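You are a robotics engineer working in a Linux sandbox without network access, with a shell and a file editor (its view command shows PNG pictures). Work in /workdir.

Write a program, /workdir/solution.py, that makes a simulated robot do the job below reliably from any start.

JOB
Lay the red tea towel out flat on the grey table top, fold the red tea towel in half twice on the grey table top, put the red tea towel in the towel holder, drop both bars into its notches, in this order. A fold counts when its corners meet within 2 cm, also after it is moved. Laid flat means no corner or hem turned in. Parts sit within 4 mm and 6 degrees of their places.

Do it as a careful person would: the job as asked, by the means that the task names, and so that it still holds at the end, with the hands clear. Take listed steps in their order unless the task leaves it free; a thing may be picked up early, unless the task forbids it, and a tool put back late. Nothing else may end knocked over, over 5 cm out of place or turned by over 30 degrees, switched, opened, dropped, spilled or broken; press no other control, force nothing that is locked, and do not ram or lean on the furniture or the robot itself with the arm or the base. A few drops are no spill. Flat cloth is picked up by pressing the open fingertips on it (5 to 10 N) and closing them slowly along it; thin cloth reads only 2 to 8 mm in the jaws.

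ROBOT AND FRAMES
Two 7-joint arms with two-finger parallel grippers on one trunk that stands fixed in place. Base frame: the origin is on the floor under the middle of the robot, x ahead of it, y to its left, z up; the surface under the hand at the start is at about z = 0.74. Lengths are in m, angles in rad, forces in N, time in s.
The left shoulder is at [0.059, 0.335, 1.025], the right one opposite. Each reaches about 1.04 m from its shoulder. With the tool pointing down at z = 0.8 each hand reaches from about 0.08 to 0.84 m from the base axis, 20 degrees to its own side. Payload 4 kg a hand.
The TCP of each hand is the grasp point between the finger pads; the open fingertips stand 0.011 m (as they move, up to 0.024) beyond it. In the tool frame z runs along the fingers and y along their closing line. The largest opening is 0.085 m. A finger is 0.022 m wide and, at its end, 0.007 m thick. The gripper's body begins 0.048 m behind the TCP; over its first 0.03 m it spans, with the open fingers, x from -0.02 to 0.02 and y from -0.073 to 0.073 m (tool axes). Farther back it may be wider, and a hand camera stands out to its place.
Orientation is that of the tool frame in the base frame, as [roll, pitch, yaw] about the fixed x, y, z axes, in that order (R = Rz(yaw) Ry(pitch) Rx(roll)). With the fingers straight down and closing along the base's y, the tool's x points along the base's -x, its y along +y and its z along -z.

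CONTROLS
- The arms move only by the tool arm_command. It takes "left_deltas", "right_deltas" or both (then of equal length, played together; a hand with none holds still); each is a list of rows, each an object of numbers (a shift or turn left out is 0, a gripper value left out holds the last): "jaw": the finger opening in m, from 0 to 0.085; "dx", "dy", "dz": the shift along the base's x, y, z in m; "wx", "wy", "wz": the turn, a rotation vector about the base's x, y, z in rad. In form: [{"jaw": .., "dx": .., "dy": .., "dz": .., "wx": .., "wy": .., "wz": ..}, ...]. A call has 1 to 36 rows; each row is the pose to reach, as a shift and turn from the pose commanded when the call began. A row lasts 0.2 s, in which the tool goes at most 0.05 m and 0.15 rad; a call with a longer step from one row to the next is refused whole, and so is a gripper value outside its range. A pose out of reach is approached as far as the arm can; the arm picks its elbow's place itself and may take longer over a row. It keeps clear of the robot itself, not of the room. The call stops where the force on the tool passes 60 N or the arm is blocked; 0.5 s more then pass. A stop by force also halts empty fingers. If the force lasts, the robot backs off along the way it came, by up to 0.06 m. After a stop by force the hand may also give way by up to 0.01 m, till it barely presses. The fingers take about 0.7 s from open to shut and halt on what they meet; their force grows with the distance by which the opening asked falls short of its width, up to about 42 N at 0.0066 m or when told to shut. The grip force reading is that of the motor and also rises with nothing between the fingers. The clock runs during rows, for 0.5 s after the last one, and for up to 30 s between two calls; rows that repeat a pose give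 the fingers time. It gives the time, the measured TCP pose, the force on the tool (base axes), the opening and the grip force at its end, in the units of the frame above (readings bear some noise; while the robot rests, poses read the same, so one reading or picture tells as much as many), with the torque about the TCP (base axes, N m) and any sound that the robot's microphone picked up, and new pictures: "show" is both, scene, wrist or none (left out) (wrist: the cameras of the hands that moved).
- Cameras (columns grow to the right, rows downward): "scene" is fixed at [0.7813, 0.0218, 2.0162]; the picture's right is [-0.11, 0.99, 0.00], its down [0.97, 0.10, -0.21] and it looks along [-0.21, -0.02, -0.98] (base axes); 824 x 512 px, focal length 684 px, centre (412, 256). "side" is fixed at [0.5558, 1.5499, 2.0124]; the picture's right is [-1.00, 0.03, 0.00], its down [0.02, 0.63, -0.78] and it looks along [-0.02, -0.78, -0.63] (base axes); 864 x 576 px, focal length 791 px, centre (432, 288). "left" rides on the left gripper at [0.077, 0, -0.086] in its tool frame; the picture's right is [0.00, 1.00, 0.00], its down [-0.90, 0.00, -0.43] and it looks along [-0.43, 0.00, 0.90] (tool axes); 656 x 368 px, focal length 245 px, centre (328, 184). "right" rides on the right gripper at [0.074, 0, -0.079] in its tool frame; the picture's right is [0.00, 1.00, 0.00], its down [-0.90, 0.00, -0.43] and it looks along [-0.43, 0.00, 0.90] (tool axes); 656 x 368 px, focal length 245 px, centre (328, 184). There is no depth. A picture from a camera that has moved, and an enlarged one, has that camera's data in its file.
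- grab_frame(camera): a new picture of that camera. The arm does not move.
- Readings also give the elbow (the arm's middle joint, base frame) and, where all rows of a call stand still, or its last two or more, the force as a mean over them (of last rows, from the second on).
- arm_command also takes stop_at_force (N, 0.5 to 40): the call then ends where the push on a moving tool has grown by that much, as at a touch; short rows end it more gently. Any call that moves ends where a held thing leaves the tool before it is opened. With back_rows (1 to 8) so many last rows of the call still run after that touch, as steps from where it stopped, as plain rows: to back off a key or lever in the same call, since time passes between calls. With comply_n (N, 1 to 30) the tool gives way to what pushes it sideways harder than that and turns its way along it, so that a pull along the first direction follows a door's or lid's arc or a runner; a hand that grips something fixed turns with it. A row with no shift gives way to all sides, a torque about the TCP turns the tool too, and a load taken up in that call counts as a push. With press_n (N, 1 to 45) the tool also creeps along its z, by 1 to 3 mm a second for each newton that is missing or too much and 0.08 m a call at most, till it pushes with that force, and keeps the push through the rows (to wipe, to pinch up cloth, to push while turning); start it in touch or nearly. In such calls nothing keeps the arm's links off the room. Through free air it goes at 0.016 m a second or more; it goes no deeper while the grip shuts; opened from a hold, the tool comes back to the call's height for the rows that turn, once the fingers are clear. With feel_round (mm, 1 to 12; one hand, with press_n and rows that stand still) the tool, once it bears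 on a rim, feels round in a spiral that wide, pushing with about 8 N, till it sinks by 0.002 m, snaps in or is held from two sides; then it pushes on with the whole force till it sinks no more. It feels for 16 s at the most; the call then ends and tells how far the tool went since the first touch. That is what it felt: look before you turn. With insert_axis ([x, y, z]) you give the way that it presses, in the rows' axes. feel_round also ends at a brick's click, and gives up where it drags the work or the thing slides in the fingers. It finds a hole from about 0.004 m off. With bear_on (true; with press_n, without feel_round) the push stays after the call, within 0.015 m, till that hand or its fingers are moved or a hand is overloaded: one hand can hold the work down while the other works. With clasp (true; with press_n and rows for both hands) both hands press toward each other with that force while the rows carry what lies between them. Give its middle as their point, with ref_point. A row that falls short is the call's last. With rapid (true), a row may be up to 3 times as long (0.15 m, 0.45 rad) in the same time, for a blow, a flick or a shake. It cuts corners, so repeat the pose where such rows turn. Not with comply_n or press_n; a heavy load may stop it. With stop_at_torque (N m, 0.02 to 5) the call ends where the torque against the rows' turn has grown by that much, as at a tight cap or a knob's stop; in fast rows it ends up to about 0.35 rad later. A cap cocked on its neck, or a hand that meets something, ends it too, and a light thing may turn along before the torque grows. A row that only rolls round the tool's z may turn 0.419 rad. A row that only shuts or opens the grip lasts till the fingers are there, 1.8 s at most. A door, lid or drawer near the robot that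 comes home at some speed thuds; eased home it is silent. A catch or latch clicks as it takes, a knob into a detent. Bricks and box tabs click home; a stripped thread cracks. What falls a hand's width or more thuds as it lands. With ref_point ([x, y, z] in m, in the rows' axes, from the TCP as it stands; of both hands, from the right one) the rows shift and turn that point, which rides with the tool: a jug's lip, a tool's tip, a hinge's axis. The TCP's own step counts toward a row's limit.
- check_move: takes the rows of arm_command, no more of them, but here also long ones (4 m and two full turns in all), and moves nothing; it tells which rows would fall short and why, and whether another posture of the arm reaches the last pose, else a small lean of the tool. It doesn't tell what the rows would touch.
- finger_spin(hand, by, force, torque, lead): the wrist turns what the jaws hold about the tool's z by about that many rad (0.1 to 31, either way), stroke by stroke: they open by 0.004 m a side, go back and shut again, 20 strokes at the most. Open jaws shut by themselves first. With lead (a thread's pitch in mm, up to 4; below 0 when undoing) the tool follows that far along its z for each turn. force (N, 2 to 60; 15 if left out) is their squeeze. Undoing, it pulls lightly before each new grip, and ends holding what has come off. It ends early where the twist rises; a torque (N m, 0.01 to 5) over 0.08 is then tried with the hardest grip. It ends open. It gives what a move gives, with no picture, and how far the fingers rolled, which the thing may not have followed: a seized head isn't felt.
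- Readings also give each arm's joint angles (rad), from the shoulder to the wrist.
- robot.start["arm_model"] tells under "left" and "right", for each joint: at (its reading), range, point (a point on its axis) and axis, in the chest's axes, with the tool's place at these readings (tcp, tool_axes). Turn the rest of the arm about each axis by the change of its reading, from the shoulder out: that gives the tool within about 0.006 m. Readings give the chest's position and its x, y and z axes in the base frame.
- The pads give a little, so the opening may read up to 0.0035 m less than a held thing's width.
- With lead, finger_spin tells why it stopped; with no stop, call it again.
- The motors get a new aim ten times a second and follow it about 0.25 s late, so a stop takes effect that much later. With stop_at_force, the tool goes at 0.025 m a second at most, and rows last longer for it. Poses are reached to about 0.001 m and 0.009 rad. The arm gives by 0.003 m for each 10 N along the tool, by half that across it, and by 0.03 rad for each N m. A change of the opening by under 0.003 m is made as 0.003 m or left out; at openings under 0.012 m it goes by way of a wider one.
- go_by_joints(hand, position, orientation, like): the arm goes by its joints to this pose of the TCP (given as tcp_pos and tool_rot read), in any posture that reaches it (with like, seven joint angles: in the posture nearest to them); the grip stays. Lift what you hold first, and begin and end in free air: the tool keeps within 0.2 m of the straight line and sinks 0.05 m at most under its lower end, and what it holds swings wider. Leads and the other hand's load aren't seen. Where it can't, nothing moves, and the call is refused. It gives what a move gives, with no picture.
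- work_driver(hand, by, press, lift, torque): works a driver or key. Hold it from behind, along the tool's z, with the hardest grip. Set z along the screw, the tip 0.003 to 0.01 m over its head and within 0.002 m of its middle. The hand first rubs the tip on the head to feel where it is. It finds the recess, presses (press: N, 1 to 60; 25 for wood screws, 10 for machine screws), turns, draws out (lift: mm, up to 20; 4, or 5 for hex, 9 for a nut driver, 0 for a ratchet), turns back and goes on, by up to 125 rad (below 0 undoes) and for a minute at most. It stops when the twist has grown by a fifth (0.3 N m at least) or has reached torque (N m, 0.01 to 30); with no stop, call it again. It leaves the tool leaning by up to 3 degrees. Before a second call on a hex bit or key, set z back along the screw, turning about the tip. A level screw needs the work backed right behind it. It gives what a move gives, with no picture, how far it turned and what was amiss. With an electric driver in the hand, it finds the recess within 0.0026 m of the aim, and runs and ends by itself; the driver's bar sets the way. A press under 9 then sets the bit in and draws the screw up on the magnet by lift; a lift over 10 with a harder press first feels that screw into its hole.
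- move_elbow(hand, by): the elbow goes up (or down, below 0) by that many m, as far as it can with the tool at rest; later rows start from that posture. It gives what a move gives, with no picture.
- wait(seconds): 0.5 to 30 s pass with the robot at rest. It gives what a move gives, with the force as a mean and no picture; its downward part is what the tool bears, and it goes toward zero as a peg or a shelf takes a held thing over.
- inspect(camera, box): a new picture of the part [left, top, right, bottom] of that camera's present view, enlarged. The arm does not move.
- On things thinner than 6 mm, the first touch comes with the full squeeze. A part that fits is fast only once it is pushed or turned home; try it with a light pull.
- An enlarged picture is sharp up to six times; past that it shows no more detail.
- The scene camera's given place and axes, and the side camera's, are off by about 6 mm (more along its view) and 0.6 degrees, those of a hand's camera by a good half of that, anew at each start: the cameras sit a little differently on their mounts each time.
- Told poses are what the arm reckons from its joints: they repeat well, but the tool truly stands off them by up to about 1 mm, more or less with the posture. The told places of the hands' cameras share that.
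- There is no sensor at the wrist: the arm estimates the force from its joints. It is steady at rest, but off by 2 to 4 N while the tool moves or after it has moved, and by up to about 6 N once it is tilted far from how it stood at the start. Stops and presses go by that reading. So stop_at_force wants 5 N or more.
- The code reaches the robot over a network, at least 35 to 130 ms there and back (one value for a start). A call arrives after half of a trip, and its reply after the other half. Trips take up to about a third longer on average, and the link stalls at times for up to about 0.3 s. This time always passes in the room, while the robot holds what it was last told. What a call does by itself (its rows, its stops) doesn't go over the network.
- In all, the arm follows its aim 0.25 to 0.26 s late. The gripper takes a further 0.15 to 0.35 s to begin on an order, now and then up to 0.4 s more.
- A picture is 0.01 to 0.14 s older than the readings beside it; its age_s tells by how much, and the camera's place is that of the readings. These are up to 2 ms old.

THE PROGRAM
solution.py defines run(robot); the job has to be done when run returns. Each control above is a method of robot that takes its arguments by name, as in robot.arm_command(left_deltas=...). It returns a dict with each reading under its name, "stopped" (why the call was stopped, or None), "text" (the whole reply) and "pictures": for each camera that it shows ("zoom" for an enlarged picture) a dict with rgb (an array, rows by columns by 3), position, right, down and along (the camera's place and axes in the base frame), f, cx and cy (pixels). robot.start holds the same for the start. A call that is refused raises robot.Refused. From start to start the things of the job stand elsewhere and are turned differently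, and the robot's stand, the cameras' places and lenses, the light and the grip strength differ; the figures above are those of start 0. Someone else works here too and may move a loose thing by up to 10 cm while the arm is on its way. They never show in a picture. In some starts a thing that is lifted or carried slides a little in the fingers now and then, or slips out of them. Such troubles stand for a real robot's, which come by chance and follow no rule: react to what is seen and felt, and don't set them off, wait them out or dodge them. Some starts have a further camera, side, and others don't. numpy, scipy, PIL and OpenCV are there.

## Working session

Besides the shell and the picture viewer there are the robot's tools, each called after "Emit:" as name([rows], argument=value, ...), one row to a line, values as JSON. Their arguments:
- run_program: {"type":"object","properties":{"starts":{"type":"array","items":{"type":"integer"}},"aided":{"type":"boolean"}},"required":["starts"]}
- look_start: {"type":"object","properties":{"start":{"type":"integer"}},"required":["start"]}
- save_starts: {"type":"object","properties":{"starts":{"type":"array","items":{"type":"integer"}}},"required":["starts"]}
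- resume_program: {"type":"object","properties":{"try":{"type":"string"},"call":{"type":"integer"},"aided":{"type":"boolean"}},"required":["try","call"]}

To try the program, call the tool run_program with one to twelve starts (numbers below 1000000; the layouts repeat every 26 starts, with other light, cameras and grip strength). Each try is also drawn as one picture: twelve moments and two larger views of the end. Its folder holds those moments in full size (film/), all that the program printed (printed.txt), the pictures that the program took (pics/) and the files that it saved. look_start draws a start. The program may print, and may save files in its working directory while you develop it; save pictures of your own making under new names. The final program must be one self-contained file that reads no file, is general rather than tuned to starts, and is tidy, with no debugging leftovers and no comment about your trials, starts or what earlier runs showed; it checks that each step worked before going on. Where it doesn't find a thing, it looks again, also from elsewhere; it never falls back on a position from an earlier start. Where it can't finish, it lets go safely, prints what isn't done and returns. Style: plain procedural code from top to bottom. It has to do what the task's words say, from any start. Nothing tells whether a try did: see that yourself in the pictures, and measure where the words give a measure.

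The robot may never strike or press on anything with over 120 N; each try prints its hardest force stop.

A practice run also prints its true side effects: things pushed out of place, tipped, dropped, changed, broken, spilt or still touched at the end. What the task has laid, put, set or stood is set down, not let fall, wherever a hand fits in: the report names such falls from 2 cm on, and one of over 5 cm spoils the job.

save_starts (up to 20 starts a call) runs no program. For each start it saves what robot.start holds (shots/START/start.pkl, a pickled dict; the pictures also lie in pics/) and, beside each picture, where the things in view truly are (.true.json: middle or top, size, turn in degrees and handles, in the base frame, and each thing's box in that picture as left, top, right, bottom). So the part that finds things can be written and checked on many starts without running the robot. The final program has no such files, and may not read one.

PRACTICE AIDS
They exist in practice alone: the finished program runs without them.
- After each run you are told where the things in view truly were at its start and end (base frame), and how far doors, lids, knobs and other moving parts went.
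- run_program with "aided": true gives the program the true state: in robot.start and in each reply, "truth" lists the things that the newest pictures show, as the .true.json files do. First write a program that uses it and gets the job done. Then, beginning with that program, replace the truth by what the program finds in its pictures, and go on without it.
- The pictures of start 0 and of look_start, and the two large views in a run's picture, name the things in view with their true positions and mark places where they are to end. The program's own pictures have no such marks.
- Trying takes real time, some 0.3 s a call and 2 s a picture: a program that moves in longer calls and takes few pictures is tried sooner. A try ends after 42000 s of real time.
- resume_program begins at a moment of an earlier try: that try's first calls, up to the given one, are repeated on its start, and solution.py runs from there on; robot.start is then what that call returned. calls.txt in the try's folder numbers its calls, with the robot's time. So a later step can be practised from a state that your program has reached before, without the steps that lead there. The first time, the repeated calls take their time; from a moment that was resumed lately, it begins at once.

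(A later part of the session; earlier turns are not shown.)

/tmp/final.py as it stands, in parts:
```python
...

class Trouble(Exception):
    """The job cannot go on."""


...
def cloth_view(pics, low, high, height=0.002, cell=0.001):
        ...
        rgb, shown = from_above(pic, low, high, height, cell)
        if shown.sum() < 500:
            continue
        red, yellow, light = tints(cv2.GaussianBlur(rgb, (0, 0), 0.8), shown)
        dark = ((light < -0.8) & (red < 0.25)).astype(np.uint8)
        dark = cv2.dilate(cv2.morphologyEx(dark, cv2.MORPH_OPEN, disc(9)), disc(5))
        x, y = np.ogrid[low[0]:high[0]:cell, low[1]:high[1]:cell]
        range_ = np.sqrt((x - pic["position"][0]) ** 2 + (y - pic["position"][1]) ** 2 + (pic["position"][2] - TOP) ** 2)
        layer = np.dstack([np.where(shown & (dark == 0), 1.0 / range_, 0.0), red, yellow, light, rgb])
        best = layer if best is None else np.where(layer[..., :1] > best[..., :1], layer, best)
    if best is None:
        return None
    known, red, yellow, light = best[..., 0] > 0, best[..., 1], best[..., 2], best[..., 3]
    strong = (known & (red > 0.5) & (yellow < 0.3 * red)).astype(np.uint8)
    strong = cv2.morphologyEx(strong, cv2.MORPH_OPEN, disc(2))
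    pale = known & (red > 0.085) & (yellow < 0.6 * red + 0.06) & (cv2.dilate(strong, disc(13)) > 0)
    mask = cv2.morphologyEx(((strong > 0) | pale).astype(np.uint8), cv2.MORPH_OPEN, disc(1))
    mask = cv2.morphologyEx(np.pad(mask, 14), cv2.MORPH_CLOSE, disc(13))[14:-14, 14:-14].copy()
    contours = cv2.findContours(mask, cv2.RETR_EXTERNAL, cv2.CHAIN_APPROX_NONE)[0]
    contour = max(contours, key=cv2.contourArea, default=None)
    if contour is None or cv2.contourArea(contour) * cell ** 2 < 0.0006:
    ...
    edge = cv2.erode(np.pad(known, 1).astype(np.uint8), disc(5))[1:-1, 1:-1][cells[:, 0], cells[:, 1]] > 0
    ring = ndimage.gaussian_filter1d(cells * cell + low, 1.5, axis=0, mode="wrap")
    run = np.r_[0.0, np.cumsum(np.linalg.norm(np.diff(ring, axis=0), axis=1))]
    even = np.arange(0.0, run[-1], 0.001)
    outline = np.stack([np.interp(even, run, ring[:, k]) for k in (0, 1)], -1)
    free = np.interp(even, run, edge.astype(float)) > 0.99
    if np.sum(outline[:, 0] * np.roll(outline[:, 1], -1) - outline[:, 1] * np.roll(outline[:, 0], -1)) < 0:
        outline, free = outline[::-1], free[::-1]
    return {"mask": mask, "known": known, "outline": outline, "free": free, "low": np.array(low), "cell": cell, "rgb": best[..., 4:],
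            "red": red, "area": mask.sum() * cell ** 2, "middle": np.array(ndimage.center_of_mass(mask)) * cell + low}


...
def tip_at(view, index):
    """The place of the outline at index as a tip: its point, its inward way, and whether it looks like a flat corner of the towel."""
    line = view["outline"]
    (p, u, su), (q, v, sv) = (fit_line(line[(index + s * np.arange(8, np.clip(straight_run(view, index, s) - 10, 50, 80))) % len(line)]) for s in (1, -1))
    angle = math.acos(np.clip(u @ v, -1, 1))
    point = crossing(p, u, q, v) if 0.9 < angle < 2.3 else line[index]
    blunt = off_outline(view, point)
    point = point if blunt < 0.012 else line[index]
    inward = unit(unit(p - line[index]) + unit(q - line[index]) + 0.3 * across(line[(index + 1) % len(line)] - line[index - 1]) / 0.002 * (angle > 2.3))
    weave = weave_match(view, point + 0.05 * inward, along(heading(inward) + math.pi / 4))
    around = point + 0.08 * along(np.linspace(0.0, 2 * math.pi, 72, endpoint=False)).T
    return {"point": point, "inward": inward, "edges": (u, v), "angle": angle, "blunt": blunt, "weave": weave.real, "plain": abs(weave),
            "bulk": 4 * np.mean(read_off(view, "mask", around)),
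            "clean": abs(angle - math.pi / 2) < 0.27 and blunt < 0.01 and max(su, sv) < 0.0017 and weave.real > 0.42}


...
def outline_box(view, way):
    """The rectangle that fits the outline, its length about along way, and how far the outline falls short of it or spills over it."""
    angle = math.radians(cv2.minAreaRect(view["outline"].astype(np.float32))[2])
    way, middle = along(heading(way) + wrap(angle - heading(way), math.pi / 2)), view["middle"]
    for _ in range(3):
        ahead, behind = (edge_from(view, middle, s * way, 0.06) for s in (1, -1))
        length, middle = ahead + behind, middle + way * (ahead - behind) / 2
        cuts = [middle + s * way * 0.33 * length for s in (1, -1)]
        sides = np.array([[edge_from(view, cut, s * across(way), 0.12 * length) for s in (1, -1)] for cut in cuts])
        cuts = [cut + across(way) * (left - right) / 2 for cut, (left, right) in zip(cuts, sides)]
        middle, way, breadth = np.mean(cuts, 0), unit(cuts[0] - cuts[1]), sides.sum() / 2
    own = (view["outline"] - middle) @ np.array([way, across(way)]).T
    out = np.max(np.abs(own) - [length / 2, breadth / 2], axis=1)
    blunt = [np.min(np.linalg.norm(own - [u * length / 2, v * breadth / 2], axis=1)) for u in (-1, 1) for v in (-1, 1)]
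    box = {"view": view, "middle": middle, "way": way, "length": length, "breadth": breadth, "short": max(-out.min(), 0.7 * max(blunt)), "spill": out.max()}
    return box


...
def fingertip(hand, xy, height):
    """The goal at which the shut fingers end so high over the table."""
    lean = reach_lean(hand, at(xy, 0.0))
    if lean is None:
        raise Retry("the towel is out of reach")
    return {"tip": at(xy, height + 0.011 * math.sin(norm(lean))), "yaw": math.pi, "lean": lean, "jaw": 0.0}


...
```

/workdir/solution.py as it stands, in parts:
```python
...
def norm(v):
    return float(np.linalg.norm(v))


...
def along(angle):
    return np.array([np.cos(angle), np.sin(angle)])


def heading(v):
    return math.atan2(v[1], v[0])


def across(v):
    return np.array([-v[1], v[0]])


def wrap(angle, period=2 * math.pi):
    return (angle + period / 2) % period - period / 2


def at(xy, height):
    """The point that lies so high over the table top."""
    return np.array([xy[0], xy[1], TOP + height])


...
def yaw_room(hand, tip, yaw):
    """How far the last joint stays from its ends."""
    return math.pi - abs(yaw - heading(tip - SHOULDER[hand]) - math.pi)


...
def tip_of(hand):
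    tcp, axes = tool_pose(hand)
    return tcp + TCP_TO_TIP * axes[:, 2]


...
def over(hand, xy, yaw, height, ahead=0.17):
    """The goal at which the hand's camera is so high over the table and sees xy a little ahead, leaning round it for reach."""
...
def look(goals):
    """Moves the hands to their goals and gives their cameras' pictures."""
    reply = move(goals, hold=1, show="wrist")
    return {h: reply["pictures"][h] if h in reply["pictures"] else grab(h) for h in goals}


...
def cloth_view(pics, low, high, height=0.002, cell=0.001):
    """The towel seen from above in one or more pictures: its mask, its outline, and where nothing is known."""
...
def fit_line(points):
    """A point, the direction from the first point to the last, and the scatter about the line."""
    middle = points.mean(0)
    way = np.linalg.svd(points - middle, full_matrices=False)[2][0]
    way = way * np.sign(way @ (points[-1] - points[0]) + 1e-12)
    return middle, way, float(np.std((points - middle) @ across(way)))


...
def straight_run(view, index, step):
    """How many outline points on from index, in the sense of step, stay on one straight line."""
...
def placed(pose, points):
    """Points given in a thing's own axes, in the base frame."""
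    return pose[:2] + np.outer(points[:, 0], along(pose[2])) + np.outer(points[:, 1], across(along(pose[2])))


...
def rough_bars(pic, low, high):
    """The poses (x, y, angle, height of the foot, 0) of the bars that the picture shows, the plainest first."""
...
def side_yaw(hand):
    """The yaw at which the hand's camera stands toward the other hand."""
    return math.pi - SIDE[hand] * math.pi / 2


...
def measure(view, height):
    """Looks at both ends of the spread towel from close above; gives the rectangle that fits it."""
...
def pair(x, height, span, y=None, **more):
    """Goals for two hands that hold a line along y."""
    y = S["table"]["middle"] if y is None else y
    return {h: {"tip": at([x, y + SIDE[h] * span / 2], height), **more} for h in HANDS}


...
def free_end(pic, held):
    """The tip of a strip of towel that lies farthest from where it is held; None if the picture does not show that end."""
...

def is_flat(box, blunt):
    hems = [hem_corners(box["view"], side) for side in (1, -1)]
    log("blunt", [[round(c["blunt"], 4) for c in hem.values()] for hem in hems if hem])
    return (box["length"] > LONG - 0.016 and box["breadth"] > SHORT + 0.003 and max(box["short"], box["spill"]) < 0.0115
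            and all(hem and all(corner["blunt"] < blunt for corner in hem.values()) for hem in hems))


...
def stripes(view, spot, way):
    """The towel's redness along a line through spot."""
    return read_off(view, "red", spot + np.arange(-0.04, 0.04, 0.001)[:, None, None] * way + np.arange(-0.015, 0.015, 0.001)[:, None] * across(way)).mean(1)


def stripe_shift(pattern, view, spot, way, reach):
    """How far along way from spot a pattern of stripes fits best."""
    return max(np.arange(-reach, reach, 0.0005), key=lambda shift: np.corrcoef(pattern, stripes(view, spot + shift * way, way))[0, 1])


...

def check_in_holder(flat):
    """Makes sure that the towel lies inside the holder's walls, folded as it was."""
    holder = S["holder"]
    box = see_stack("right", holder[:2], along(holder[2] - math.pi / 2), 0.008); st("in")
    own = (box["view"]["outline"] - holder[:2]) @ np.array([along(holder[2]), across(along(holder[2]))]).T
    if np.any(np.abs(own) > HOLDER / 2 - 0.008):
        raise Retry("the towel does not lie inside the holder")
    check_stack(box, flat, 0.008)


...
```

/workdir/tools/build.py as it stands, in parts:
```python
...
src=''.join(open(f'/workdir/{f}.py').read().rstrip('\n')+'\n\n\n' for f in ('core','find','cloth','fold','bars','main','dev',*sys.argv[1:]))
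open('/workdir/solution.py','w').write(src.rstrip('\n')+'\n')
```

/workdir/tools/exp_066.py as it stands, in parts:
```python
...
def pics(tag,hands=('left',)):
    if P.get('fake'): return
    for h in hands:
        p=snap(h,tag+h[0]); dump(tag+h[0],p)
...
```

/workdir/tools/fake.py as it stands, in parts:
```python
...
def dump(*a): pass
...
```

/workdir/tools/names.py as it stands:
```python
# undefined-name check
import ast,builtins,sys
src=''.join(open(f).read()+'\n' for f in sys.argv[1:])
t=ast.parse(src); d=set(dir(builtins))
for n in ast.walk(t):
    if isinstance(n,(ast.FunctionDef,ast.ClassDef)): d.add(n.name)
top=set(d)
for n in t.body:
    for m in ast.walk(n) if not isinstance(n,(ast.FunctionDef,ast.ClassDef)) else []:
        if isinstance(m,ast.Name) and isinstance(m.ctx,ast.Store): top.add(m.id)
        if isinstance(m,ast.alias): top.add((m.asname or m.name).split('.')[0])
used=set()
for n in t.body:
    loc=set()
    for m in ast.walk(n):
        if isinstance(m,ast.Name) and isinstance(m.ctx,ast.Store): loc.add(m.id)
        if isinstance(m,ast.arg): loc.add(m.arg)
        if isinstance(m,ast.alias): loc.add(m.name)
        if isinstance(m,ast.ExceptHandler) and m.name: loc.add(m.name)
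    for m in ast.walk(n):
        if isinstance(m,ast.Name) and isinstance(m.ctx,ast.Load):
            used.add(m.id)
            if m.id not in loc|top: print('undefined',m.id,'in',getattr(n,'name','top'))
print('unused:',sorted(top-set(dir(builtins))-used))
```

```bash
cd /workdir; grep -n '"edges"\|\["rgb"\]\|"plain"\|"bulk"\|"angle"\|"area"' /tmp/final.py | cut -c1-110
cat > /tmp/e3.py <<'EOF'
import re
s=open('/tmp/final.py').read()
def sub(a,b,n=1):
    global s
    assert s.count(a)==n,(a,s.count(a)); s=s.replace(a,b)
sub('"edges": (u, v), ','',2)
sub(', "cell": cell, "rgb": best[..., 4:],\n',', "cell": cell,\n')
sub('red, yellow, light, rgb])','red, yellow])')
sub('known, red, yellow, light = best[..., 0] > 0, best[..., 1], best[..., 2], best[..., 3]','known, red, yellow = best[..., 0] > 0, best[..., 1], best[..., 2]')
sub('''    box = {"view": view, "middle": middle, "way": way, "length": length, "breadth": breadth, "short": max(-out.min(), 0.7 * max(blunt)), "spill": out.max()}
    return box
''','''    return {"view": view, "middle": middle, "way": way, "length": length, "breadth": breadth,
            "short": max(-out.min(), 0.7 * max(blunt)), "spill": out.max()}
''')
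head,rest=s[:s.index('class Trouble')],s[s.index('class Trouble'):]
s='''"""Lays the tea towel flat, folds it in half twice, puts it in the holder and drops both bars into their notches.

Everything is found with the cameras. Each step is checked in new pictures, and is done again if it did not come right."""
import itertools
import math

import cv2
import numpy as np
from scipy import ndimage, optimize
from scipy.spatial.transform import Rotation

# The robot. A hand's body is taken as balls (x, y, z, radius), given in the tool's axes from the shut fingertips.
HANDS = ("left", "right")
OTHER = {"left": "right", "right": "left"}
SIDE = {"left": 1.0, "right": -1.0}
SHOULDER = {"left": np.array([0.06, 0.333, 1.025]), "right": np.array([0.06, -0.333, 1.025])}
UPPER_ARM, FOREARM, ARM_RADIUS, WRIST_TO_TIP, TCP_TO_TIP = 0.4208, 0.3143, 0.048, 0.3335, 0.024
HAND_BALLS = np.array([[0, -0.02, -0.02, 0.02], [0, 0.02, -0.02, 0.02], [0, -0.045, -0.075, 0.027], [0, 0.045, -0.075, 0.027],
                       [0, 0, -0.12, 0.04], [0, 0, -0.17, 0.042], [0, 0, -0.22, 0.045], [0, 0, -0.275, 0.046],
                       [0.076, 0, -0.12, 0.023], [0.047, -0.025, -0.18, 0.026], [0.047, 0.025, -0.18, 0.026],
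                       [-0.046, 0, -0.128, 0.027]])
CAMERA = np.array([0.076, 0.0, -0.107])
DOWN = np.diag([-1.0, 1.0, -1.0])
UP = np.array([0.0, 0.0, 1.0])

# The sizes of the table, the towel, the holder and a bar, and the part of the room in which they are sought.
TOP, TABLE = 0.74, (0.69, 0.998)
LONG, SHORT = 0.50, 0.345
HOLDER, RIM, PRONG, NOTCH_AT, SEAT = np.array([0.252, 0.332]), 0.029, 0.06, 0.07, 0.042
BAR, SHAFT, SHAFT_DEPTH, CAP = 0.28, 0.014, 0.0215, 0.022
EVERYWHERE = (np.array([0.15, -1.1]), np.array([1.15, 0.7]))

# The least opening of a firm pinch, how far from its end the doubled towel is held, and the height of a stroking fingertip.
FIRM, END_INSET, GLIDE = 0.0016, 0.018, 0.0038
# How high a bar is carried, and the tilt that stands it up from its side.
CARRY, TILT = 0.09, 0.85
# The second fold: the right hand's swing (ahead, back, height, turn, lean), and the landing (way left, both heights, tilt).
SWING = ((0.07, 0.06, 0.14, 0.4, 0.0), (0.15, 0.11, 0.2, 0.9, 0.0), (0.23, 0.13, 0.22, 1.57, 0.0),
         (0.3, 0.13, 0.22, 2.5, 0.15), (0.35, 0.13, 0.215, 3.1, 0.4))
LANDING = ((0.054, (0.08, 0.1), 0.6), (0.016, (0.037, 0.05), 0.7), (-0.006, (0.011, 0.018), 0.7))
# The seconds after which the job is given up, and how many of them are kept for the steps after the laying out.
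TIME_ALLOWED, TIME_TO_FINISH = 1450.0, 280.0

# What is known: the newest readings, each hand's state, the cameras' mounts, and where the table and the holder are.
S = {"mount": {hand: np.zeros(6) for hand in HANDS}, "calibrated": False, "wall": -2.0}


'''+rest
open('/tmp/final2.py','w').write(s)
a,b={},{}
exec(head,a); exec(s[:s.index('class Trouble')],b)
import numpy as np
print([k for k in a if k.isupper() and repr(a[k])!=repr(b.get(k))])
EOF
python3 /tmp/e3.py
cat > tools/wrap.py <<'EOF'
# wraps long lines inside brackets, without changing the syntax tree
import ast,sys,io,tokenize
W=130; src=open(sys.argv[1]).read(); tree=ast.dump(ast.parse(src)); skip=set()
while True:
    lines=src.split('\n'); todo=[i for i,l in enumerate(lines) if len(l)>W and l not in skip]
    if not todo: break
    n=todo[0]+1; stack=[]; c=[]; prev=None
    for t in tokenize.generate_tokens(io.StringIO(src).readline):
        if t.start[0]>n: break
        if t.start[0]==n and stack and prev.end[0]==n and prev.end[1]<=W:
            kind=0 if t.string=='for' else 1 if prev.string==',' and not infor else 2 if t.string in('and','or','if','else') else 3 if t.string in '+-' and t.start[1]>prev.end[1] and prev.type!=tokenize.OP or t.string in ('+','-') and prev.string in (')',']') else None
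            if kind is not None:
                rest=len(lines[n-1])-t.start[1]+stack[-1]
                if t.start[1]-stack[-1]>12: c.append((len(stack)*10+kind*2+(25 if rest>W else 0)-t.start[1]/100,prev.end[1],t.start[1],stack[-1]))
        if t.string=='for': infor=True
        elif t.string=='in' or t.type in (tokenize.NEWLINE,) or prev is None: infor=False
        if t.type==tokenize.OP and t.string in '([{': stack.append(t.end[1])
        elif t.type==tokenize.OP and t.string in ')]}': stack.pop()
        prev=t
    if not c: skip.add(lines[n-1]); continue
    _,a,b,ind=min(c); l=lines[n-1]; lines[n-1]=l[:a]+'\n'+' '*ind+l[b:]; src='\n'.join(lines)
assert ast.dump(ast.parse(src))==tree
open(sys.argv[2],'w').write(src)
EOF
python3 tools/wrap.py /tmp/final2.py /tmp/final3.py; diff /tmp/final2.py /tmp/final3.py | grep '^>' | cut -c3-; echo; awk 'length>130 {print NR": "$0}' /tmp/final3.py
```

```text
386:    px, size = project(pic, points), pic["rgb"].shape[1::-1]
417:    rows, cols = pic["rgb"].shape[:2]
423:    return cv2.remap(np.asarray(pic["rgb"], np.float32), px[..., 0], px[..., 1], cv2.INTER_LINEAR), shown
479:            "red": red, "area": mask.sum() * cell ** 2, "middle": np.array(ndimage.center_of_mass(mask)) *
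539:    return {"point": point, "inward": inward, "edges": (u, v), "angle": angle, "blunt": blunt, "weave": we
540:            "bulk": 4 * np.mean(read_off(view, "mask", around)),
565:        return {"point": point, "inward": inward, "edges": (u, v), "angle": angle, "blunt": blunt, "weave"
1047:    tips = [t for t in tips if norm(t["point"] - spot) < 0.1 and t["angle"] < 2.0 and t["weave"] > 0.3]
1057:        return (0.5 * tip["clean"] + tip["plain"] - tip["bulk"] + 4 * norm(tip["point"] - view["middle"])
1155:    spread = view["area"] / (LONG * SHORT)
1169:            spread, near = view["area"] / (LONG * SHORT), hem_corners(view, -1)
1334:    axes, rgb = tool_pose("left")[1], np.asarray(pic["rgb"], np.float32)
['TIME_ALLOWED']
    return np.vstack([points[-1] + (HAND_BALLS[:, :3] + TCP_TO_TIP * UP) @ axes.T, arm]), np.r_[HAND_BALLS[:, 3],
                                                                                                [ARM_RADIUS] * len(arm)]
            note(S["robot"].go_by_joints(hand=hand, position=now[hand + "_tcp_pos"], orientation=now[hand + "_tool_rot"],
                                         like=choices[step].tolist()))
                note(S["robot"].go_by_joints(hand=hand, position=start[hand + "_tcp_pos"], orientation=start[hand + "_tool_rot"],
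                                             like=start[hand + "_joint angles"]))
    (p, u, su), (q, v, sv) = (fit_line(line[(index + s * np.arange(8, np.clip(straight_run(view, index, s) - 10, 50,
                                                                              80))) % len(line)]) for s in (1, -1))
    inward = unit(unit(p - line[index]) + unit(q - line[index])
                  + 0.3 * across(line[(index + 1) % len(line)] - line[index - 1]) / 0.002 * (angle > 2.3))
        low, high = np.maximum(low, [S["table"]["near"] - 0.03, S["wall"] - 0.01]), np.minimum(high, [S["table"]["far"] + 0.01,
                                                                                                      S["table"]["left"] + 0.02])
        out = np.maximum(np.abs(x * math.cos(angle) + y * math.sin(angle)) - shape[0] / 2,
                         np.abs(y * math.cos(angle) - x * math.sin(angle)) - shape[1] / 2)
        scores.append(cv2.filter2D(field, -1, (inside / inside.sum() - outside / outside.sum()).astype(np.float32),
                                   borderType=cv2.BORDER_CONSTANT))
    like = looks_like(np.vstack([colours.reshape(-1, 3), rgb[shown]]),
                      np.r_[np.zeros(free.size, bool), np.ones(shown.sum(), bool)])
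    return eye, heights, (points + steps[12:-12][edge.argmax(1)][:, None] * normals
                          - eye[:2]) / (eye[2] - z)[:, None], edge.max(1) > 1.0
        found = np.array([[np.sum(good & (model[:, 4:] @ side > 0.5)) > 2 for side in ((1, 0), (-1, 0), (0, 1), (0, -1))]
                          for *_, good in sights])
        model = [(u, s * wide / 2, (CAP + tall) / 2, (CAP - tall) / 2, 0, s) for s in (-1, 1)
                 for u in np.linspace(-0.105, 0.105, 12)]
    return cloth_view(pics, np.array([table["near"] - 0.03, table["middle"] - 0.42]),
                      np.array([table["far"], table["left"] + 0.03]), height)
    return list(look({h: {**over(h, np.array([x, table["middle"] + SIDE[h] * 0.16]), side_yaw(h), 0.47), "jaw": 0.085}
                      for h in HANDS}).values())
    return next((t for t in tips if t and norm(t["point"] - corner["point"]) < 0.03),
                corner if off_outline(view, corner["point"]) < corner["blunt"] + 0.008 else None)
    play({h: [{**S[h], "jaw": S[h]["jaw"] * k, "tip": S[h]["tip"] + (1 - k) * way} for k in parts] for h, way in ways.items()},
         press_n=7)
        move({OTHER[hand]: [{"jaw": 0.04}, {"tip": S[OTHER[hand]]["tip"] + [0.0, -SIDE[hand] * 0.1, 0.08]},
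                            park(OTHER[hand], table["middle"])]})
        move({hand: [{"tip": at([table["front"] + x, table["middle"]], z), "lean": (0.0, 0.0)}
                     for x, z in ((0.1, 0.55), (0.2, 0.2), (0.3, 0.04))]})
    legs = [pair(x, z, span, y)
            for x, z in ((near - 0.04, length + 0.04), (near - 0.04, max(0.08, length - 0.13)), (near + 0.04, 0.065),
                                               (min(near + 0.13, end - 0.03), max(low, 0.028)), (end - 0.01, max(low, 0.016)),
                         (end, low))]
    move({holder: [{"tip": at(S[holder]["tip"], 0.2), "lean": (0.0, 0.0)},
                   {"tip": at([near + 0.12, y], 0.6), "yaw": side_yaw(holder)}],
                  taker: [{}, {"yaw": side_yaw(holder), "jaw": 0.06}, over(taker, spot, side_yaw(holder), 0.307)]}, speed=0.2,
                 show="wrist")
        tip = free_end(look({taker: {**over(taker, spot + [0.08, 0.0], side_yaw(taker), 0.307), "jaw": 0.085}})[taker],
                       S[holder]["tip"][:2])
                - 0.7 * tip_yaw(hand, tip)[1] - norm(tip["point"] - SHOULDER[hand][:2])
                - sum(norm(tip["point"] - p) < 0.04 for p in tried))
    move({h: {**goal, "yaw": side_yaw(h)}
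          for h, goal in pair(S["table"]["near"] + 0.08, SHORT + 0.04, span - 0.004, lean=(0.0, 0.0)).items()})
    move({h: [{"jaw": 0.04, "tip": S[h]["tip"] + [0.018, 0.0, 0.0]}, {}, {}, {}, {"tip": S[h]["tip"] + [0.055, 0.0, 0.0]}]
          for h in HANDS}, speed=0.08)
    move({hand: [fingertip(hand, xy, height)
                 for xy, height in ((start, 0.012), (start, GLIDE), (end, GLIDE), (back, 0.02), (back, 0.05))]}, speed=0.12)
            elif lays > 1 and spread > 0.97 and is_flat(box := measure(view, 0.002),
                                                        0.012 if lays < 3 else 0.0135 if lays < 5 else 0.015):
    return read_off(view, "red", spot + np.arange(-0.04, 0.04, 0.001)[:, None, None] * way
                    + np.arange(-0.015, 0.015, 0.001)[:, None] * across(way)).mean(1)
    return max(np.arange(-reach, reach, 0.0005),
               key=lambda shift: np.corrcoef(pattern, stripes(view, spot + shift * way, way))[0, 1])
    return np.array([corner_near(box["view"], box["middle"] + (u * box["length"] + v * box["breadth"]) / 2, u, v)
                     for u, v in sides])
    for (u, v), (p, q) in zip(itertools.permutations((flat["way"], across(flat["way"]))),
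                              itertools.permutations((-way, -across(way)))):
        offsets.append(stripe_shift(stripes(flat["view"], top + 0.06 * u + 0.035 * v, u), view, bottom + 0.06 * p + 0.035 * q, p,
                                    0.0215))
        pic = look({"right": {**over("right", corner + END_INSET * way, yaw, 0.24, 0.2), "jaw": 0.06},
                    "left": park("left", corner[1] + LONG / 2)})["right"]
    legs = [{"tip": at(start + ahead * way - back * out, height), "yaw": heading(way) + math.pi - angle, "lean": lean * way}
            for ahead, back, height, angle, lean in SWING]
    hem, inward, fingers = (np.r_[-math.sin(a) * way, math.cos(a)]
                            for a in (sag - 0.12, sag - 0.12 + math.pi / 2, 0.5 + math.pi / 2))
        move({"left": [{"tip": middle + depth * inward - 0.075 * fingers, "jaw": 0.085}, {"tip": middle + depth * inward}]},
             speed=0.12, hold=1)
        return {"right": {"tip": right, "yaw": heading(way),
                          "lean": reach_lean("right", right, min(0.3, 2 * short) * way, way if short > 0.1 else None)},
    view = cloth_view([pics["left"]], near_left - [0.06, 0.08], np.minimum(near_left + [0.13, 0.06], [2.0, S["table"]["left"]]),
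                      0.008)
    move({"left": [{}, {}, {"jaw": 0.022, "tip": left + 0.006 * UP}, {}, {}, {}, {"tip": left + 0.04 * ahead + 0.012 * UP},
                   {"tip": at(left + 0.06 * ahead, 0.1)}, park("left", near_left[1] - 0.1)],
          "right": [{"jaw": 0.012, "tip": right + 0.002 * aside + 0.001 * UP}, {}, {}, {}, {}, {},
                    {"tip": at(right + 0.002 * aside, 0.05)}, {"tip": at(right - 0.03 * ahead, 0.12)}]})
        pic = look({hand: {**over(hand, middle, math.pi + wrap(heading(way) - math.pi / 2, math.pi), 0.32, 0.2),
                           "jaw": 0.085}})[hand]
        beyond = np.max(np.abs((points - holder[:2]) @ np.array([along(holder[2]), across(along(holder[2]))]).T) - HOLDER / 2,
                        axis=1)
        return look({"right": {**over("right", bar[:2], yaw - math.copysign(math.pi, yaw - 2.8), bar[3] + 0.24, ahead),
                               "jaw": 0.06}})["right"]
        bar = min(bars, key=lambda b: norm(b[:2] - guess[:2]) + 2 * abs((b[:2] - guess[:2]) @ across(along(guess[2])))
                  + 0.1 * abs(math.sin(b[2] - guess[2])), default=None)
            guesses = rough_bars(look({"right": {**over("right", xy, math.pi, 0.42), "jaw": 0.06}})["right"], xy - 0.35,
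                                 xy + 0.35)
    points = [at(xy, PRONG) for xy in placed(holder, np.array(prongs))] + [p for a, b in zip(corners, corners[1:] + corners[:1])
                                                                           for p in np.linspace(a, b, 30)]
    return points + [at(bar[:2] + u * along(bar[2]), bar[3] + CAP + u * bar[4]) for bar in bars
                     for u in np.linspace(-BAR / 2, BAR / 2, 30)]
        if all(0.277 < s < 0.71 and b < 1.88 for s, b in spans) and all(yaw_room("right", g["tip"], g["yaw"]) > 0.3
                                                                        for g in goals):
    move({"right": [lifted(bar, first, offset, pitch), bar_grip(line, second, offset, pitch, CARRY - line[3]),
                    bar_grip(line, second, offset, pitch, 0.032)]}, speed=0.12)
    steps = [(find_things, "finding the things"), (stow_towel, "laying, folding and stowing the towel"),
             (drop_bars, "dropping the bars into their notches")]

209:     """Swings the elbow, with the hand where it is, to the place from which the path is easiest; in small steps if it holds something."""
548:     """The place of the outline at index as a tip: its point, its inward way, and whether it looks like a flat corner of the towel."""
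575:     """The corner that lies farthest along way, where its two hems would meet if it were not turned in; None if it is not square."""
606:     """Where between low and high the grey top begins (sign 1) or ends (sign -1) along x (axis 0) or y (axis 1); None if not seen."""
657:     """Seeks the thing's edge within reach of each point of its model; gives the eye, the points' heights, the rays and which were found."""
850:     """The rectangle that fits the outline, its length about along way, and how far the outline falls short of it or spills over it."""
1060:     """Lays the towel down doubled along the line between the hands. Gives the span, and the hand at which the upper layer's long hem ends."""
1271:     """Where the towel's long middle line meets this hand's end. The stripes are followed from the middle, as the towel may lie bowed."""
1331:     """Makes sure that the twice folded towel is smooth, and that the stripes of its top layer put that layer's corner on the others."""
1360:     """Swings the held end over like a door, so that its loose corners hang free, and takes those by their faces with the left hand."""
1397:     """Carries the right end of the doubled towel over in both hands and lays it on the left end; gives the middle of the stack."""
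1491:         points, depth = cells * view["cell"] + view["low"], ndimage.distance_transform_edt(view["mask"])[tuple(cells.T)] * view["cell"]
1535:     return norm(bar[:2] - line[:2]) < 0.05 and abs((bar[:2] - line[:2]) @ across(along(line[2]))) < 0.015 and abs(wrap(bar[2] - line[2], math.pi)) < 0.1
1555:     """A close picture of a bar, from nearly straight above or aslant from one side; from the other side if the wall is in the way."""
1566:     """Measures a bar from close above, and from a second place unless it lies on the table or is seated; None if it is not there."""
1785:     """Finds the table's near and left edges and the room that holder and bars leave; an edge counts once two looks agree on it."""
```

```bash
cd /workdir; cat > /tmp/e4.py <<'EOF'
import re
s=open('/tmp/final3.py').read()
def sub(a,b):
    global s
    pat=r'\s+'.join(map(re.escape,a.split()))
    m=re.findall(pat,s); assert len(m)==1,(a,len(m)); s=re.sub(pat,lambda _:b,s)
sub('return np.vstack([points[-1] + (HAND_BALLS[:, :3] + TCP_TO_TIP * UP) @ axes.T, arm]), np.r_[HAND_BALLS[:, 3], [ARM_RADIUS] * len(arm)]',
'''body = points[-1] + (HAND_BALLS[:, :3] + TCP_TO_TIP * UP) @ axes.T
    return np.vstack([body, arm]), np.r_[HAND_BALLS[:, 3], [ARM_RADIUS] * len(arm)]''')
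sub('(p, u, su), (q, v, sv) = (fit_line(line[(index + s * np.arange(8, np.clip(straight_run(view, index, s) - 10, 50, 80))) % len(line)]) for s in (1, -1))',
'''runs = [s * np.arange(8, np.clip(straight_run(view, index, s) - 10, 50, 80)) for s in (1, -1)]
    (p, u, su), (q, v, sv) = (fit_line(line[(index + steps) % len(line)]) for steps in runs)''')
sub('low, high = np.maximum(low, [S["table"]["near"] - 0.03, S["wall"] - 0.01]), np.minimum(high, [S["table"]["far"] + 0.01, S["table"]["left"] + 0.02])',
'''low = np.maximum(low, [S["table"]["near"] - 0.03, S["wall"] - 0.01])
        high = np.minimum(high, [S["table"]["far"] + 0.01, S["table"]["left"] + 0.02])''')
sub('return eye, heights, (points + steps[12:-12][edge.argmax(1)][:, None] * normals - eye[:2]) / (eye[2] - z)[:, None], edge.max(1) > 1.0',
'''found = points + steps[12:-12][edge.argmax(1)][:, None] * normals
    return eye, heights, (found - eye[:2]) / (eye[2] - z)[:, None], edge.max(1) > 1.0''')
sub('''legs = [pair(x, z, span, y) for x, z in ((near - 0.04, length + 0.04), (near - 0.04, max(0.08, length - 0.13)), (near + 0.04, 0.065),
 (min(near + 0.13, end - 0.03), max(low, 0.028)), (end - 0.01, max(low, 0.016)), (end, low))]
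    for leg in legs:
        for hand in HANDS:
            leg[hand]["lean"] = (0.0, 0.0)''',
'''course = ((near - 0.04, length + 0.04), (near - 0.04, max(0.08, length - 0.13)), (near + 0.04, 0.065),
              (min(near + 0.13, end - 0.03), max(low, 0.028)), (end - 0.01, max(low, 0.016)), (end, low))
    legs = [pair(x, z, span, y, lean=(0.0, 0.0)) for x, z in course]''')
sub('''over(taker, spot, side_yaw(holder), 0.307)]}, speed=0.2, show="wrist")''','''over(taker, spot, side_yaw(holder), 0.307)]},
                 speed=0.2, show="wrist")''')
sub('''tip = free_end(look({taker: {**over(taker, spot + [0.08, 0.0], side_yaw(taker), 0.307), "jaw": 0.085}})[taker], S[holder]["tip"][:2])''',
'''pic = look({taker: {**over(taker, spot + [0.08, 0.0], side_yaw(taker), 0.307), "jaw": 0.085}})[taker]
        tip = free_end(pic, S[holder]["tip"][:2])''')
sub('''elif lays > 1 and spread > 0.97 and is_flat(box := measure(view, 0.002), 0.012 if lays < 3 else 0.0135 if lays < 5 else 0.015):''',
'''elif lays > 1 and spread > 0.97 and is_flat(box := measure(view, 0.002), lays):''')
sub('''def is_flat(box, blunt):''','''def is_flat(box, lays):
    """Whether the outline has the towel's full size and four whole corners; often pinched corners may curl up a little more."""
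    blunt = 0.012 if lays < 3 else 0.0135 if lays < 5 else 0.015''')
sub('''offsets.append(stripe_shift(stripes(flat["view"], top + 0.06 * u + 0.035 * v, u), view, bottom + 0.06 * p + 0.035 * q, p, 0.0215))''',
'''pattern = stripes(flat["view"], top + 0.06 * u + 0.035 * v, u)
        offsets.append(stripe_shift(pattern, view, bottom + 0.06 * p + 0.035 * q, p, 0.0215))''')
sub('''view = cloth_view([pics["left"]], near_left - [0.06, 0.08], np.minimum(near_left + [0.13, 0.06], [2.0, S["table"]["left"]]), 0.008)''',
'''high = np.minimum(near_left + [0.13, 0.06], [2.0, S["table"]["left"]])
    view = cloth_view([pics["left"]], near_left - [0.06, 0.08], high, 0.008)''')
sub('''pic = look({hand: {**over(hand, middle, math.pi + wrap(heading(way) - math.pi / 2, math.pi), 0.32, 0.2), "jaw": 0.085}})[hand]''',
'''yaw = math.pi + wrap(heading(way) - math.pi / 2, math.pi)
        pic = look({hand: {**over(hand, middle, yaw, 0.32, 0.2), "jaw": 0.085}})[hand]''')
sub('''points, depth = cells * view["cell"] + view["low"], ndimage.distance_transform_edt(view["mask"])[tuple(cells.T)] * view["cell"]
beyond = np.max(np.abs((points - holder[:2]) @ np.array([along(holder[2]), across(along(holder[2]))]).T) - HOLDER / 2, axis=1)''',
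'''points = cells * view["cell"] + view["low"]
        depth = ndimage.distance_transform_edt(view["mask"])[tuple(cells.T)] * view["cell"]
        beyond = beyond_walls(holder, points)''')
sub('''def check_in_holder(flat):''','''def beyond_walls(holder, points):
    """How far each point lies outside the holder; below 0 inside it."""
    own = (points - holder[:2]) @ np.array([along(holder[2]), across(along(holder[2]))]).T
    return np.max(np.abs(own) - HOLDER / 2, axis=1)


def check_in_holder(flat):''')
sub('''own = (box["view"]["outline"] - holder[:2]) @ np.array([along(holder[2]), across(along(holder[2]))]).T
    if np.any(np.abs(own) > HOLDER / 2 - 0.008):''','''if beyond_walls(holder, box["view"]["outline"]).max() > -0.008:''')
sub('''return norm(bar[:2] - line[:2]) < 0.05 and abs((bar[:2] - line[:2]) @ across(along(line[2]))) < 0.015 and abs(wrap(bar[2] - line[2], math.pi)) < 0.1''',
'''off = bar[:2] - line[:2]
    return norm(off) < 0.05 and abs(off @ across(along(line[2]))) < 0.015 and abs(wrap(bar[2] - line[2], math.pi)) < 0.1''')
sub('''return look({"right": {**over("right", bar[:2], yaw - math.copysign(math.pi, yaw - 2.8), bar[3] + 0.24, ahead), "jaw": 0.06}})["right"]''',
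'''yaw -= math.copysign(math.pi, yaw - 2.8)
        return look({"right": {**over("right", bar[:2], yaw, bar[3] + 0.24, ahead), "jaw": 0.06}})["right"]''')
sub('''guesses = rough_bars(look({"right": {**over("right", xy, math.pi, 0.42), "jaw": 0.06}})["right"], xy - 0.35, xy + 0.35)''',
'''pic = look({"right": {**over("right", xy, math.pi, 0.42), "jaw": 0.06}})["right"]
            guesses = rough_bars(pic, xy - 0.35, xy + 0.35)''')
sub('''points = [at(xy, PRONG) for xy in placed(holder, np.array(prongs))] + [p for a, b in zip(corners, corners[1:] + corners[:1]) for p in np.linspace(a, b, 30)]''',
'''points = [at(xy, PRONG) for xy in placed(holder, np.array(prongs))]
    points += [p for a, b in zip(corners, corners[1:] + corners[:1]) for p in np.linspace(a, b, 30)]''')
sub('''if all(0.277 < s < 0.71 and b < 1.88 for s, b in spans) and all(yaw_room("right", g["tip"], g["yaw"]) > 0.3 for g in goals):''',
'''room = min(yaw_room("right", g["tip"], g["yaw"]) for g in goals)
        if room > 0.3 and all(0.277 < s < 0.71 and b < 1.88 for s, b in spans):''')
for a,b in (
("Swings the elbow, with the hand where it is, to the place from which the path is easiest; in small steps if it holds something.","Swings the elbow, with the hand at rest, to where the path is easiest; in small steps if the hand holds something."),
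("The place of the outline at index as a tip: its point, its inward way, and whether it looks like a flat corner of the towel.","The outline at index as a tip: its point, its inward way, and whether it looks like a flat corner of the towel."),
("The corner that lies farthest along way, where its two hems would meet if it were not turned in; None if it is not square.","The corner farthest along way, where its hems would meet if it were not turned in; None if it is not square."),
("Where between low and high the grey top begins (sign 1) or ends (sign -1) along x (axis 0) or y (axis 1); None if not seen.","Where between low and high the grey top begins (sign 1) or ends (sign -1) along x (axis 0) or y (axis 1), or None."),
("Seeks the thing's edge within reach of each point of its model; gives the eye, the points' heights, the rays and which were found.","Seeks the thing's edge near each point of its model; gives the eye, the points' heights, the rays and which were found."),
("The rectangle that fits the outline, its length about along way, and how far the outline falls short of it or spills over it.","The rectangle that fits the outline, its length about along way; and how far the outline falls short or spills over."),
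("Lays the towel down doubled along the line between the hands. Gives the span, and the hand at which the upper layer's long hem ends.","Lays the towel down doubled between the hands; gives the span, and the hand at which the upper layer's long hem ends."),
("Where the towel's long middle line meets this hand's end. The stripes are followed from the middle, as the towel may lie bowed.","Where the towel's long middle line meets this hand's end. The stripes are followed, as the towel may lie bowed."),
("Makes sure that the twice folded towel is smooth, and that the stripes of its top layer put that layer's corner on the others.","Makes sure that the twice folded towel is smooth and that, by its stripes, the top layer's corner lies on the others."),
("Swings the held end over like a door, so that its loose corners hang free, and takes those by their faces with the left hand.","Swings the held end over like a door, so that its loose corners hang free; the left hand takes them by their faces."),
("Carries the right end of the doubled towel over in both hands and lays it on the left end; gives the middle of the stack.","Carries the doubled towel's right end over in both hands and lays it on the left end; gives the middle of the stack."),
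("A close picture of a bar, from nearly straight above or aslant from one side; from the other side if the wall is in the way.","A close picture of a bar, from above or aslant from one side; from the other side if the wall is in the way."),
("Measures a bar from close above, and from a second place unless it lies on the table or is seated; None if it is not there.","Measures a bar from close above, and from a second place unless it lies on the table or is seated; None if not there."),
("Finds the table's near and left edges and the room that holder and bars leave; an edge counts once two looks agree on it.","Finds the table's near and left edges and the room that holder and bars leave; an edge counts once two looks agree."),
): sub(a,b)
open('/workdir/solution.py','w').write(s)
EOF
python3 /tmp/e4.py; awk 'length>130 {print NR": "$0}' solution.py; python3 tools/names.py solution.py; sed -n '/^def play/,/^def go_home/p;/^def lifts/,/^def check_hold/p;/^def recover/,/^def pull_taut/p;/^def is_flat/,/^# ---.*folding/p;/^def drop_bars/,$p' solution.py
```

```text
unused: []
def play(paths, **options):
    """Plays lists of hand states, one for each row, in as many calls as it takes."""
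    count = len(next(iter(paths.values())))
    prepare(paths)
    size = math.ceil(count / math.ceil(count / 36))
    for first in range(0, count, size):
        rows = {}
        for hand, path in paths.items():
            tcp, axes = tool_pose(hand)
            rows[hand + "_deltas"] = []
            for state in path[first:first + size]:
                aim = tool_axes(state["yaw"], state["lean"])
                step = np.r_[state["tip"] - TCP_TO_TIP * aim[:, 2] - tcp, turn_vector(aim @ axes.T)]
                row = dict(zip(("dx", "dy", "dz", "wx", "wy", "wz"), map(float, step)))
                if state["jaw"] is not None:
                    row["jaw"] = float(state["jaw"])
                rows[hand + "_deltas"].append(row)
        last = first + size >= count
        try:
            reply = note(S["robot"].arm_command(**rows, **{k: v for k, v in options.items() if last or k != "show"}))
        except S["robot"].Refused as why:
            raise Retry(str(why)) from why
        missed = 0.0
        for hand, path in paths.items():
            S[hand] = dict(path[min(first + size, count) - 1])
            miss = norm(tip_of(hand) - S[hand]["tip"])
            missed = max(missed, miss)
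            read_hand(hand)
        if reply["stopped"] and "stop_at_force" in options and "left the tool" not in reply["stopped"]:
            break
        if reply["stopped"] or missed > 0.05:
            raise Retry(reply["stopped"] or "a hand fell short of its goal")
    return reply


def go_home():
def lifts(hands):
    """Lifts what the hands have pinched a little; if one has no firm hold, they set it down again and let go."""
    spots = {h: S[h]["tip"] for h in hands}
    if all(width(hand) > FIRM for hand in hands):
        try:
            move({h: {"tip": at(spots[h], 0.075)} for h in hands}, speed=0.13, hold=1)
        except Retry as why:
            report("A lift ended early", why)
        if all(holds(hand) for hand in hands):
            return True
        move({h: {"tip": at(spots[h], 0.012)} for h in hands}, speed=0.13)
    let_go(hands)
    return False


def check_hold(*hands):
def recover():
    """Puts down what is held; arms that have got into an awkward posture first go back to the one they began in."""
    for _ in range(2):
        try:
            put_down()
            if all(abs(joints_of(hand)[2]) < 1.3 for hand in HANDS):
                return
        except Retry as why:
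            report("The arms go back to their first posture", why)
        go_home()


def pull_taut(most):
def is_flat(box, lays):
    """Whether the outline has the towel's full size and four whole corners; often pinched corners may curl up a little more."""
    blunt = 0.012 if lays < 3 else 0.0135 if lays < 5 else 0.015
    hems = [hem_corners(box["view"], side) for side in (1, -1)]
    return (box["length"] > LONG - 0.016 and box["breadth"] > SHORT + 0.003 and max(box["short"], box["spill"]) < 0.0115
            and all(hem and all(corner["blunt"] < blunt for corner in hem.values()) for hem in hems))


def is_stuck(view, lays):
    """Whether laying the towel from a long hem will not do: it is not spread enough, or a short hem has stayed turned in."""
    spread = view["area"] / (LONG * SHORT)
    if not lays:
        return spread < 0.62
    return lays == 7 or spread < 0.8 or outline_box(view, [0.0, 1.0])["length"] < LONG - 0.024


def lay_flat(folded):
    """Works on the towel until it lies flat with its long hems along y; gives the rectangle that fits it.

    It is laid from one long hem and then from the other, so that no corner stays curled from the first pinches."""
    lays, misses, tried, smoothed = 0, 0, [], False
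    while time_left() > TIME_TO_FINISH:
        try:
            view = survey()
            spread, near = view["area"] / (LONG * SHORT), hem_corners(view, -1)
            if spread > 0.8 and not S["calibrated"]:
                calibrate(view)
            elif lays > 1 and spread > 0.97 and is_flat(box := measure(view, 0.002), lays):
                return box
            elif not near or misses == 3 or is_stuck(view, lays):
                lays, misses, smoothed = 0, 0, False
                by_top, folded = folded, not folded
                open_out(take_top(view) if by_top else take_best_tip(view, tried))
                folded = False
            else:
                turned_in = [h for h in HANDS if near[h]["blunt"] > (0.016 if lays else 0.0125) and lays != 1 and not smoothed]
                for hand in turned_in:
                    smooth(hand, near[hand], view["middle"])
                smoothed = bool(turned_in)
                if not turned_in:
                    lays, misses = (lays + 1, 0) if lay_from_hem(near, 0.004 * misses) else (lays, misses + 1)
        except SETBACKS as why:
            report("Laying the towel flat goes on", why)
            misses = min(misses + 1, 3)
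            recover()
    raise Trouble("the towel does not lie flat")


# ---------------------------------------------------------------- folding
def drop_bars():
    """Puts a bar into each pair of notches, and goes on until the pictures show both of them seated."""
    blocked = []
    for rounds in range(14):
        if time_left() < 0:
            break
        try:
            if S["right"]["tip"][2] < TOP + 0.095 or holds("right"):
                leave_bar()
            if rounds % 5 == 4 or joints_of("right")[5] < 0.0:
                go_home()
            move({"left": park("left", spare_place()[1] + 0.15)})
            holder, pic = see_holder()
            lines = [notch_line(holder, side) for side in (-1, 1)]
            shares = [bar_share(pic, line) for line in lines]
            filled = [line for line, share in zip(lines, shares) if share > 0.6]
            if len(filled) == 2:
                doubtful = [(see_bar(line), line) for line in lines if not sits(exact_bar([pic], line), line)]
                jobs = [(bar, line) for bar, line in doubtful if not sits(bar, line)]
                if not jobs:
                    return
                (bar, line), others = jobs[0], []
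            else:
                bar, *others = loose_bars(holder, filled) or [None]
                line = lines[int(shares[0] > min(0.6, shares[1] + 0.1))]
            if bar is None:
                raise Retry("a bar is not seen")
            set_bar(bar, line, obstacles(holder, others + [other for other in filled if other is not line]), blocked)
        except (Trouble, *SETBACKS) as why:
            report("The bars are looked for again", why)
    raise Trouble("the bars are not both in their notches")


# ---------------------------------------------------------------- the job

def find_holder():
    """Finds the holder roughly in the first pictures, or else in new ones with the hands moved aside."""
    pics = [S["now"]["pictures"][name] for name in ("scene", "right", "left")]
    for y in (0.45, 0.15, None):
        for pic in pics:
            if (pose := rough_holder(pic, *EVERYWHERE)) is not None:
                return pose
        if y is not None:
            pics = list(look({h: {"tip": at([0.4, SIDE[h] * y], 0.4), "yaw": math.pi} for h in HANDS}).values()) + [grab("scene")]
    raise Trouble("the holder is not found")


def table_edges(pics):
    x, y = S["holder"][:2]
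    return np.array([table_edge(pics, (0.12, y + 0.26), (x - 0.1, y + 0.7), 0, 1),
                     table_edge(pics, (x - 0.2, y + 0.55), (x + 0.25, y + 1.0), 1, -1)], float)


def set_zone(near, left, right):
    S["wall"] = left - TABLE[1]
    S["table"] = {"near": near, "front": max(near + 0.035, 0.37), "far": near + TABLE[0], "left": left, "right": right,
                  "middle": max((left + right) / 2, right + LONG / 2 + 0.025)}


def find_zone(scene):
    """Finds the table's near and left edges and the room that holder and bars leave; an edge counts once two looks agree."""
    x, y = S["holder"][:2]
    seen = [table_edges([scene])]
    near, left = np.where(np.isnan(seen[0]), (x - 0.3, y + 0.8), seen[0])
    set_zone(near, left, y + HOLDER[1] / 2)
    edges = np.full(2, np.nan)
    for step in (0.1, 0.03, 0.17, 0.0):
        seen.append(table_edges(survey_pictures(S["table"]["front"] + step)))
        edges = np.where(np.isnan(edges) & (np.abs(seen[-1] - seen[:-1]) < 0.035).any(0), seen[-1], edges)
        if not np.isnan(edges).any():
            break
    else:
        raise Trouble("the table's edges are not found")
    xy = S["holder"][:2] - [0.12, 0.0]
    pic = look({"right": over("right", xy, math.pi, 0.47)})["right"]
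    pose = rough_holder(pic, xy - 0.4, xy + 0.4)
    S["holder"] = S["holder"] if pose is None else pose
    ends = [bar[1] + abs(math.sin(bar[2])) * BAR / 2 for bar in rough_bars(pic, xy - 0.4, xy + 0.4)]
    set_zone(*edges, max([p[1] for p in box_corners(S["holder"], HOLDER, 0.0)] + ends))


def find_things():
    """Finds the holder, the table's edges and the free room on the table."""
    for _ in range(3):
        try:
            S["holder"] = find_holder()
            find_zone(S["robot"].start["pictures"]["scene"])
            return
        except SETBACKS as why:
            report("The table is looked over again", why)
            go_home()
    raise Trouble("the table cannot be looked over")


def stow_towel():
    """Lays the towel flat, folds it twice and puts it in the holder; whenever a check fails, it begins again."""
    begun = carried = False
    while time_left() > TIME_TO_FINISH:
        try:
            if carried:
                let_go(["right"])
                fetch_back()
                carried = False
            if begun:
                recover()
            again, begun = begun, True
            flat = lay_flat(again)
            first_fold(flat)
            strip = measure(survey(), 0.004)
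            check_strip(strip, flat)
            middle = second_fold(strip)
            stack = see_stack("right", middle, along(see_holder()[0][2] - math.pi / 2))
            check_stack(stack, flat, 0.02)
            carried = True
            into_holder(stack)
            check_in_holder(flat)
            return
        except SETBACKS as why:
            report("The towel is begun again", why)
    raise Trouble("the folds did not come right")


def clear_hands():
    """Sets down what a hand still holds, and takes both hands clear of the things."""
    try:
        if holds("right") and width("right") > SHAFT - 0.005:
            leave_bar()
        elif any(holds(hand) for hand in HANDS):
            recover()
        move({h: {"tip": at(S[h]["tip"], max(0.25, S[h]["tip"][2] - TOP)), "jaw": 0.06} for h in HANDS})
    except Retry:
        go_home()


def run(robot):
    S.update(robot=robot, arms=robot.start["arm_model"])
    note(robot.start)
    for hand in HANDS:
        read_hand(hand)
    steps = [(find_things, "finding the things"), (stow_towel, "laying, folding and stowing the towel"),
             (drop_bars, "dropping the bars into their notches")]
    try:
        while steps:
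            steps[0][0]()
            steps.pop(0)
        print("The towel lies folded in the holder, and both bars sit in their notches.")
    except (Trouble, *SETBACKS) as why:
        print("Not done: %s (%s)." % ("; ".join(name for _, name in steps), why))
    clear_hands()
```

```bash
cd /workdir; python3 - <<'EOF'
s=open('solution.py').read()
a='pics = [S["now"]["pictures"][name] for name in ("scene", "right", "left")]'
assert a in s
s=s.replace(a,'pics = [S["robot"].start["pictures"][name] for name in ("scene", "right", "left")]')
a='''            miss = norm(tip_of(hand) - S[hand]["tip"])
            missed = max(missed, miss)
'''
assert a in s
s=s.replace(a,'''            missed = max(missed, norm(tip_of(hand) - S[hand]["tip"]))
''')
open('solution.py','w').write(s)
EOF
d=keep083/083_start10; head -8 $d/calls.txt | cut -c1-400; wc -l $d/calls.txt; cut -d' ' -f1-12 $d/calls.txt | grep -v arm_command | head -30 | cut -c1-150; ls $d/pics | head -14 | tr '\n' ' '; ls $d/pics | wc -l; cat $d/pics/$(ls $d/pics | grep json | tail -1) | head -c 700; ls shots
```

```text
1 8.0 s arm_command
2 11.2 s arm_command
3 15.3 s arm_command
4 18.8 s arm_command
5 22.6 s arm_command
6 24.3 s arm_command
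7 27.4 s arm_command
8 30.4 s arm_command
150 keep083/083_start10/calls.txt
28 86.1 s grab_frame
29 86.2 s grab_frame
42 121.2 s go_by_joints
46 132.6 s go_by_joints
48 138.3 s go_by_joints
51 147.3 s go_by_joints
96 269.9 s inspect
100 279.1 s inspect
106 296.2 s go_by_joints
109 299.4 s inspect
112 304.1 s inspect
114 305.9 s inspect
123 326.0 s inspect
126 330.7 s inspect
128 332.6 s inspect
130 334.1 s inspect
132 336.2 s inspect
134 337.6 s inspect
136 339.8 s inspect
138 341.3 s inspect
147 360.8 s inspect
149 364.8 s inspect
000_left.json 000_left.png 000_right.json 000_right.png 000_scene.json 000_scene.png 000_side.json 000_side.png 001_left.json 001_left.png 001_right.json 001_right.png 003_right.json 003_right.png 168
{"position": [0.6674, -0.2312, 1.0235], "right": [1.0, -0.002, -0.0045], "down": [0.0002, -0.9022, 0.4311], "along": [-0.005, -0.4311, -0.9022], "f": 354.3, "cx": 325.1, "cy": 265.9, "age_s": 0.029}0
1
10
11
12
13
14
15
16
17
18
19
2
3
4
5
6
7
8
9
```

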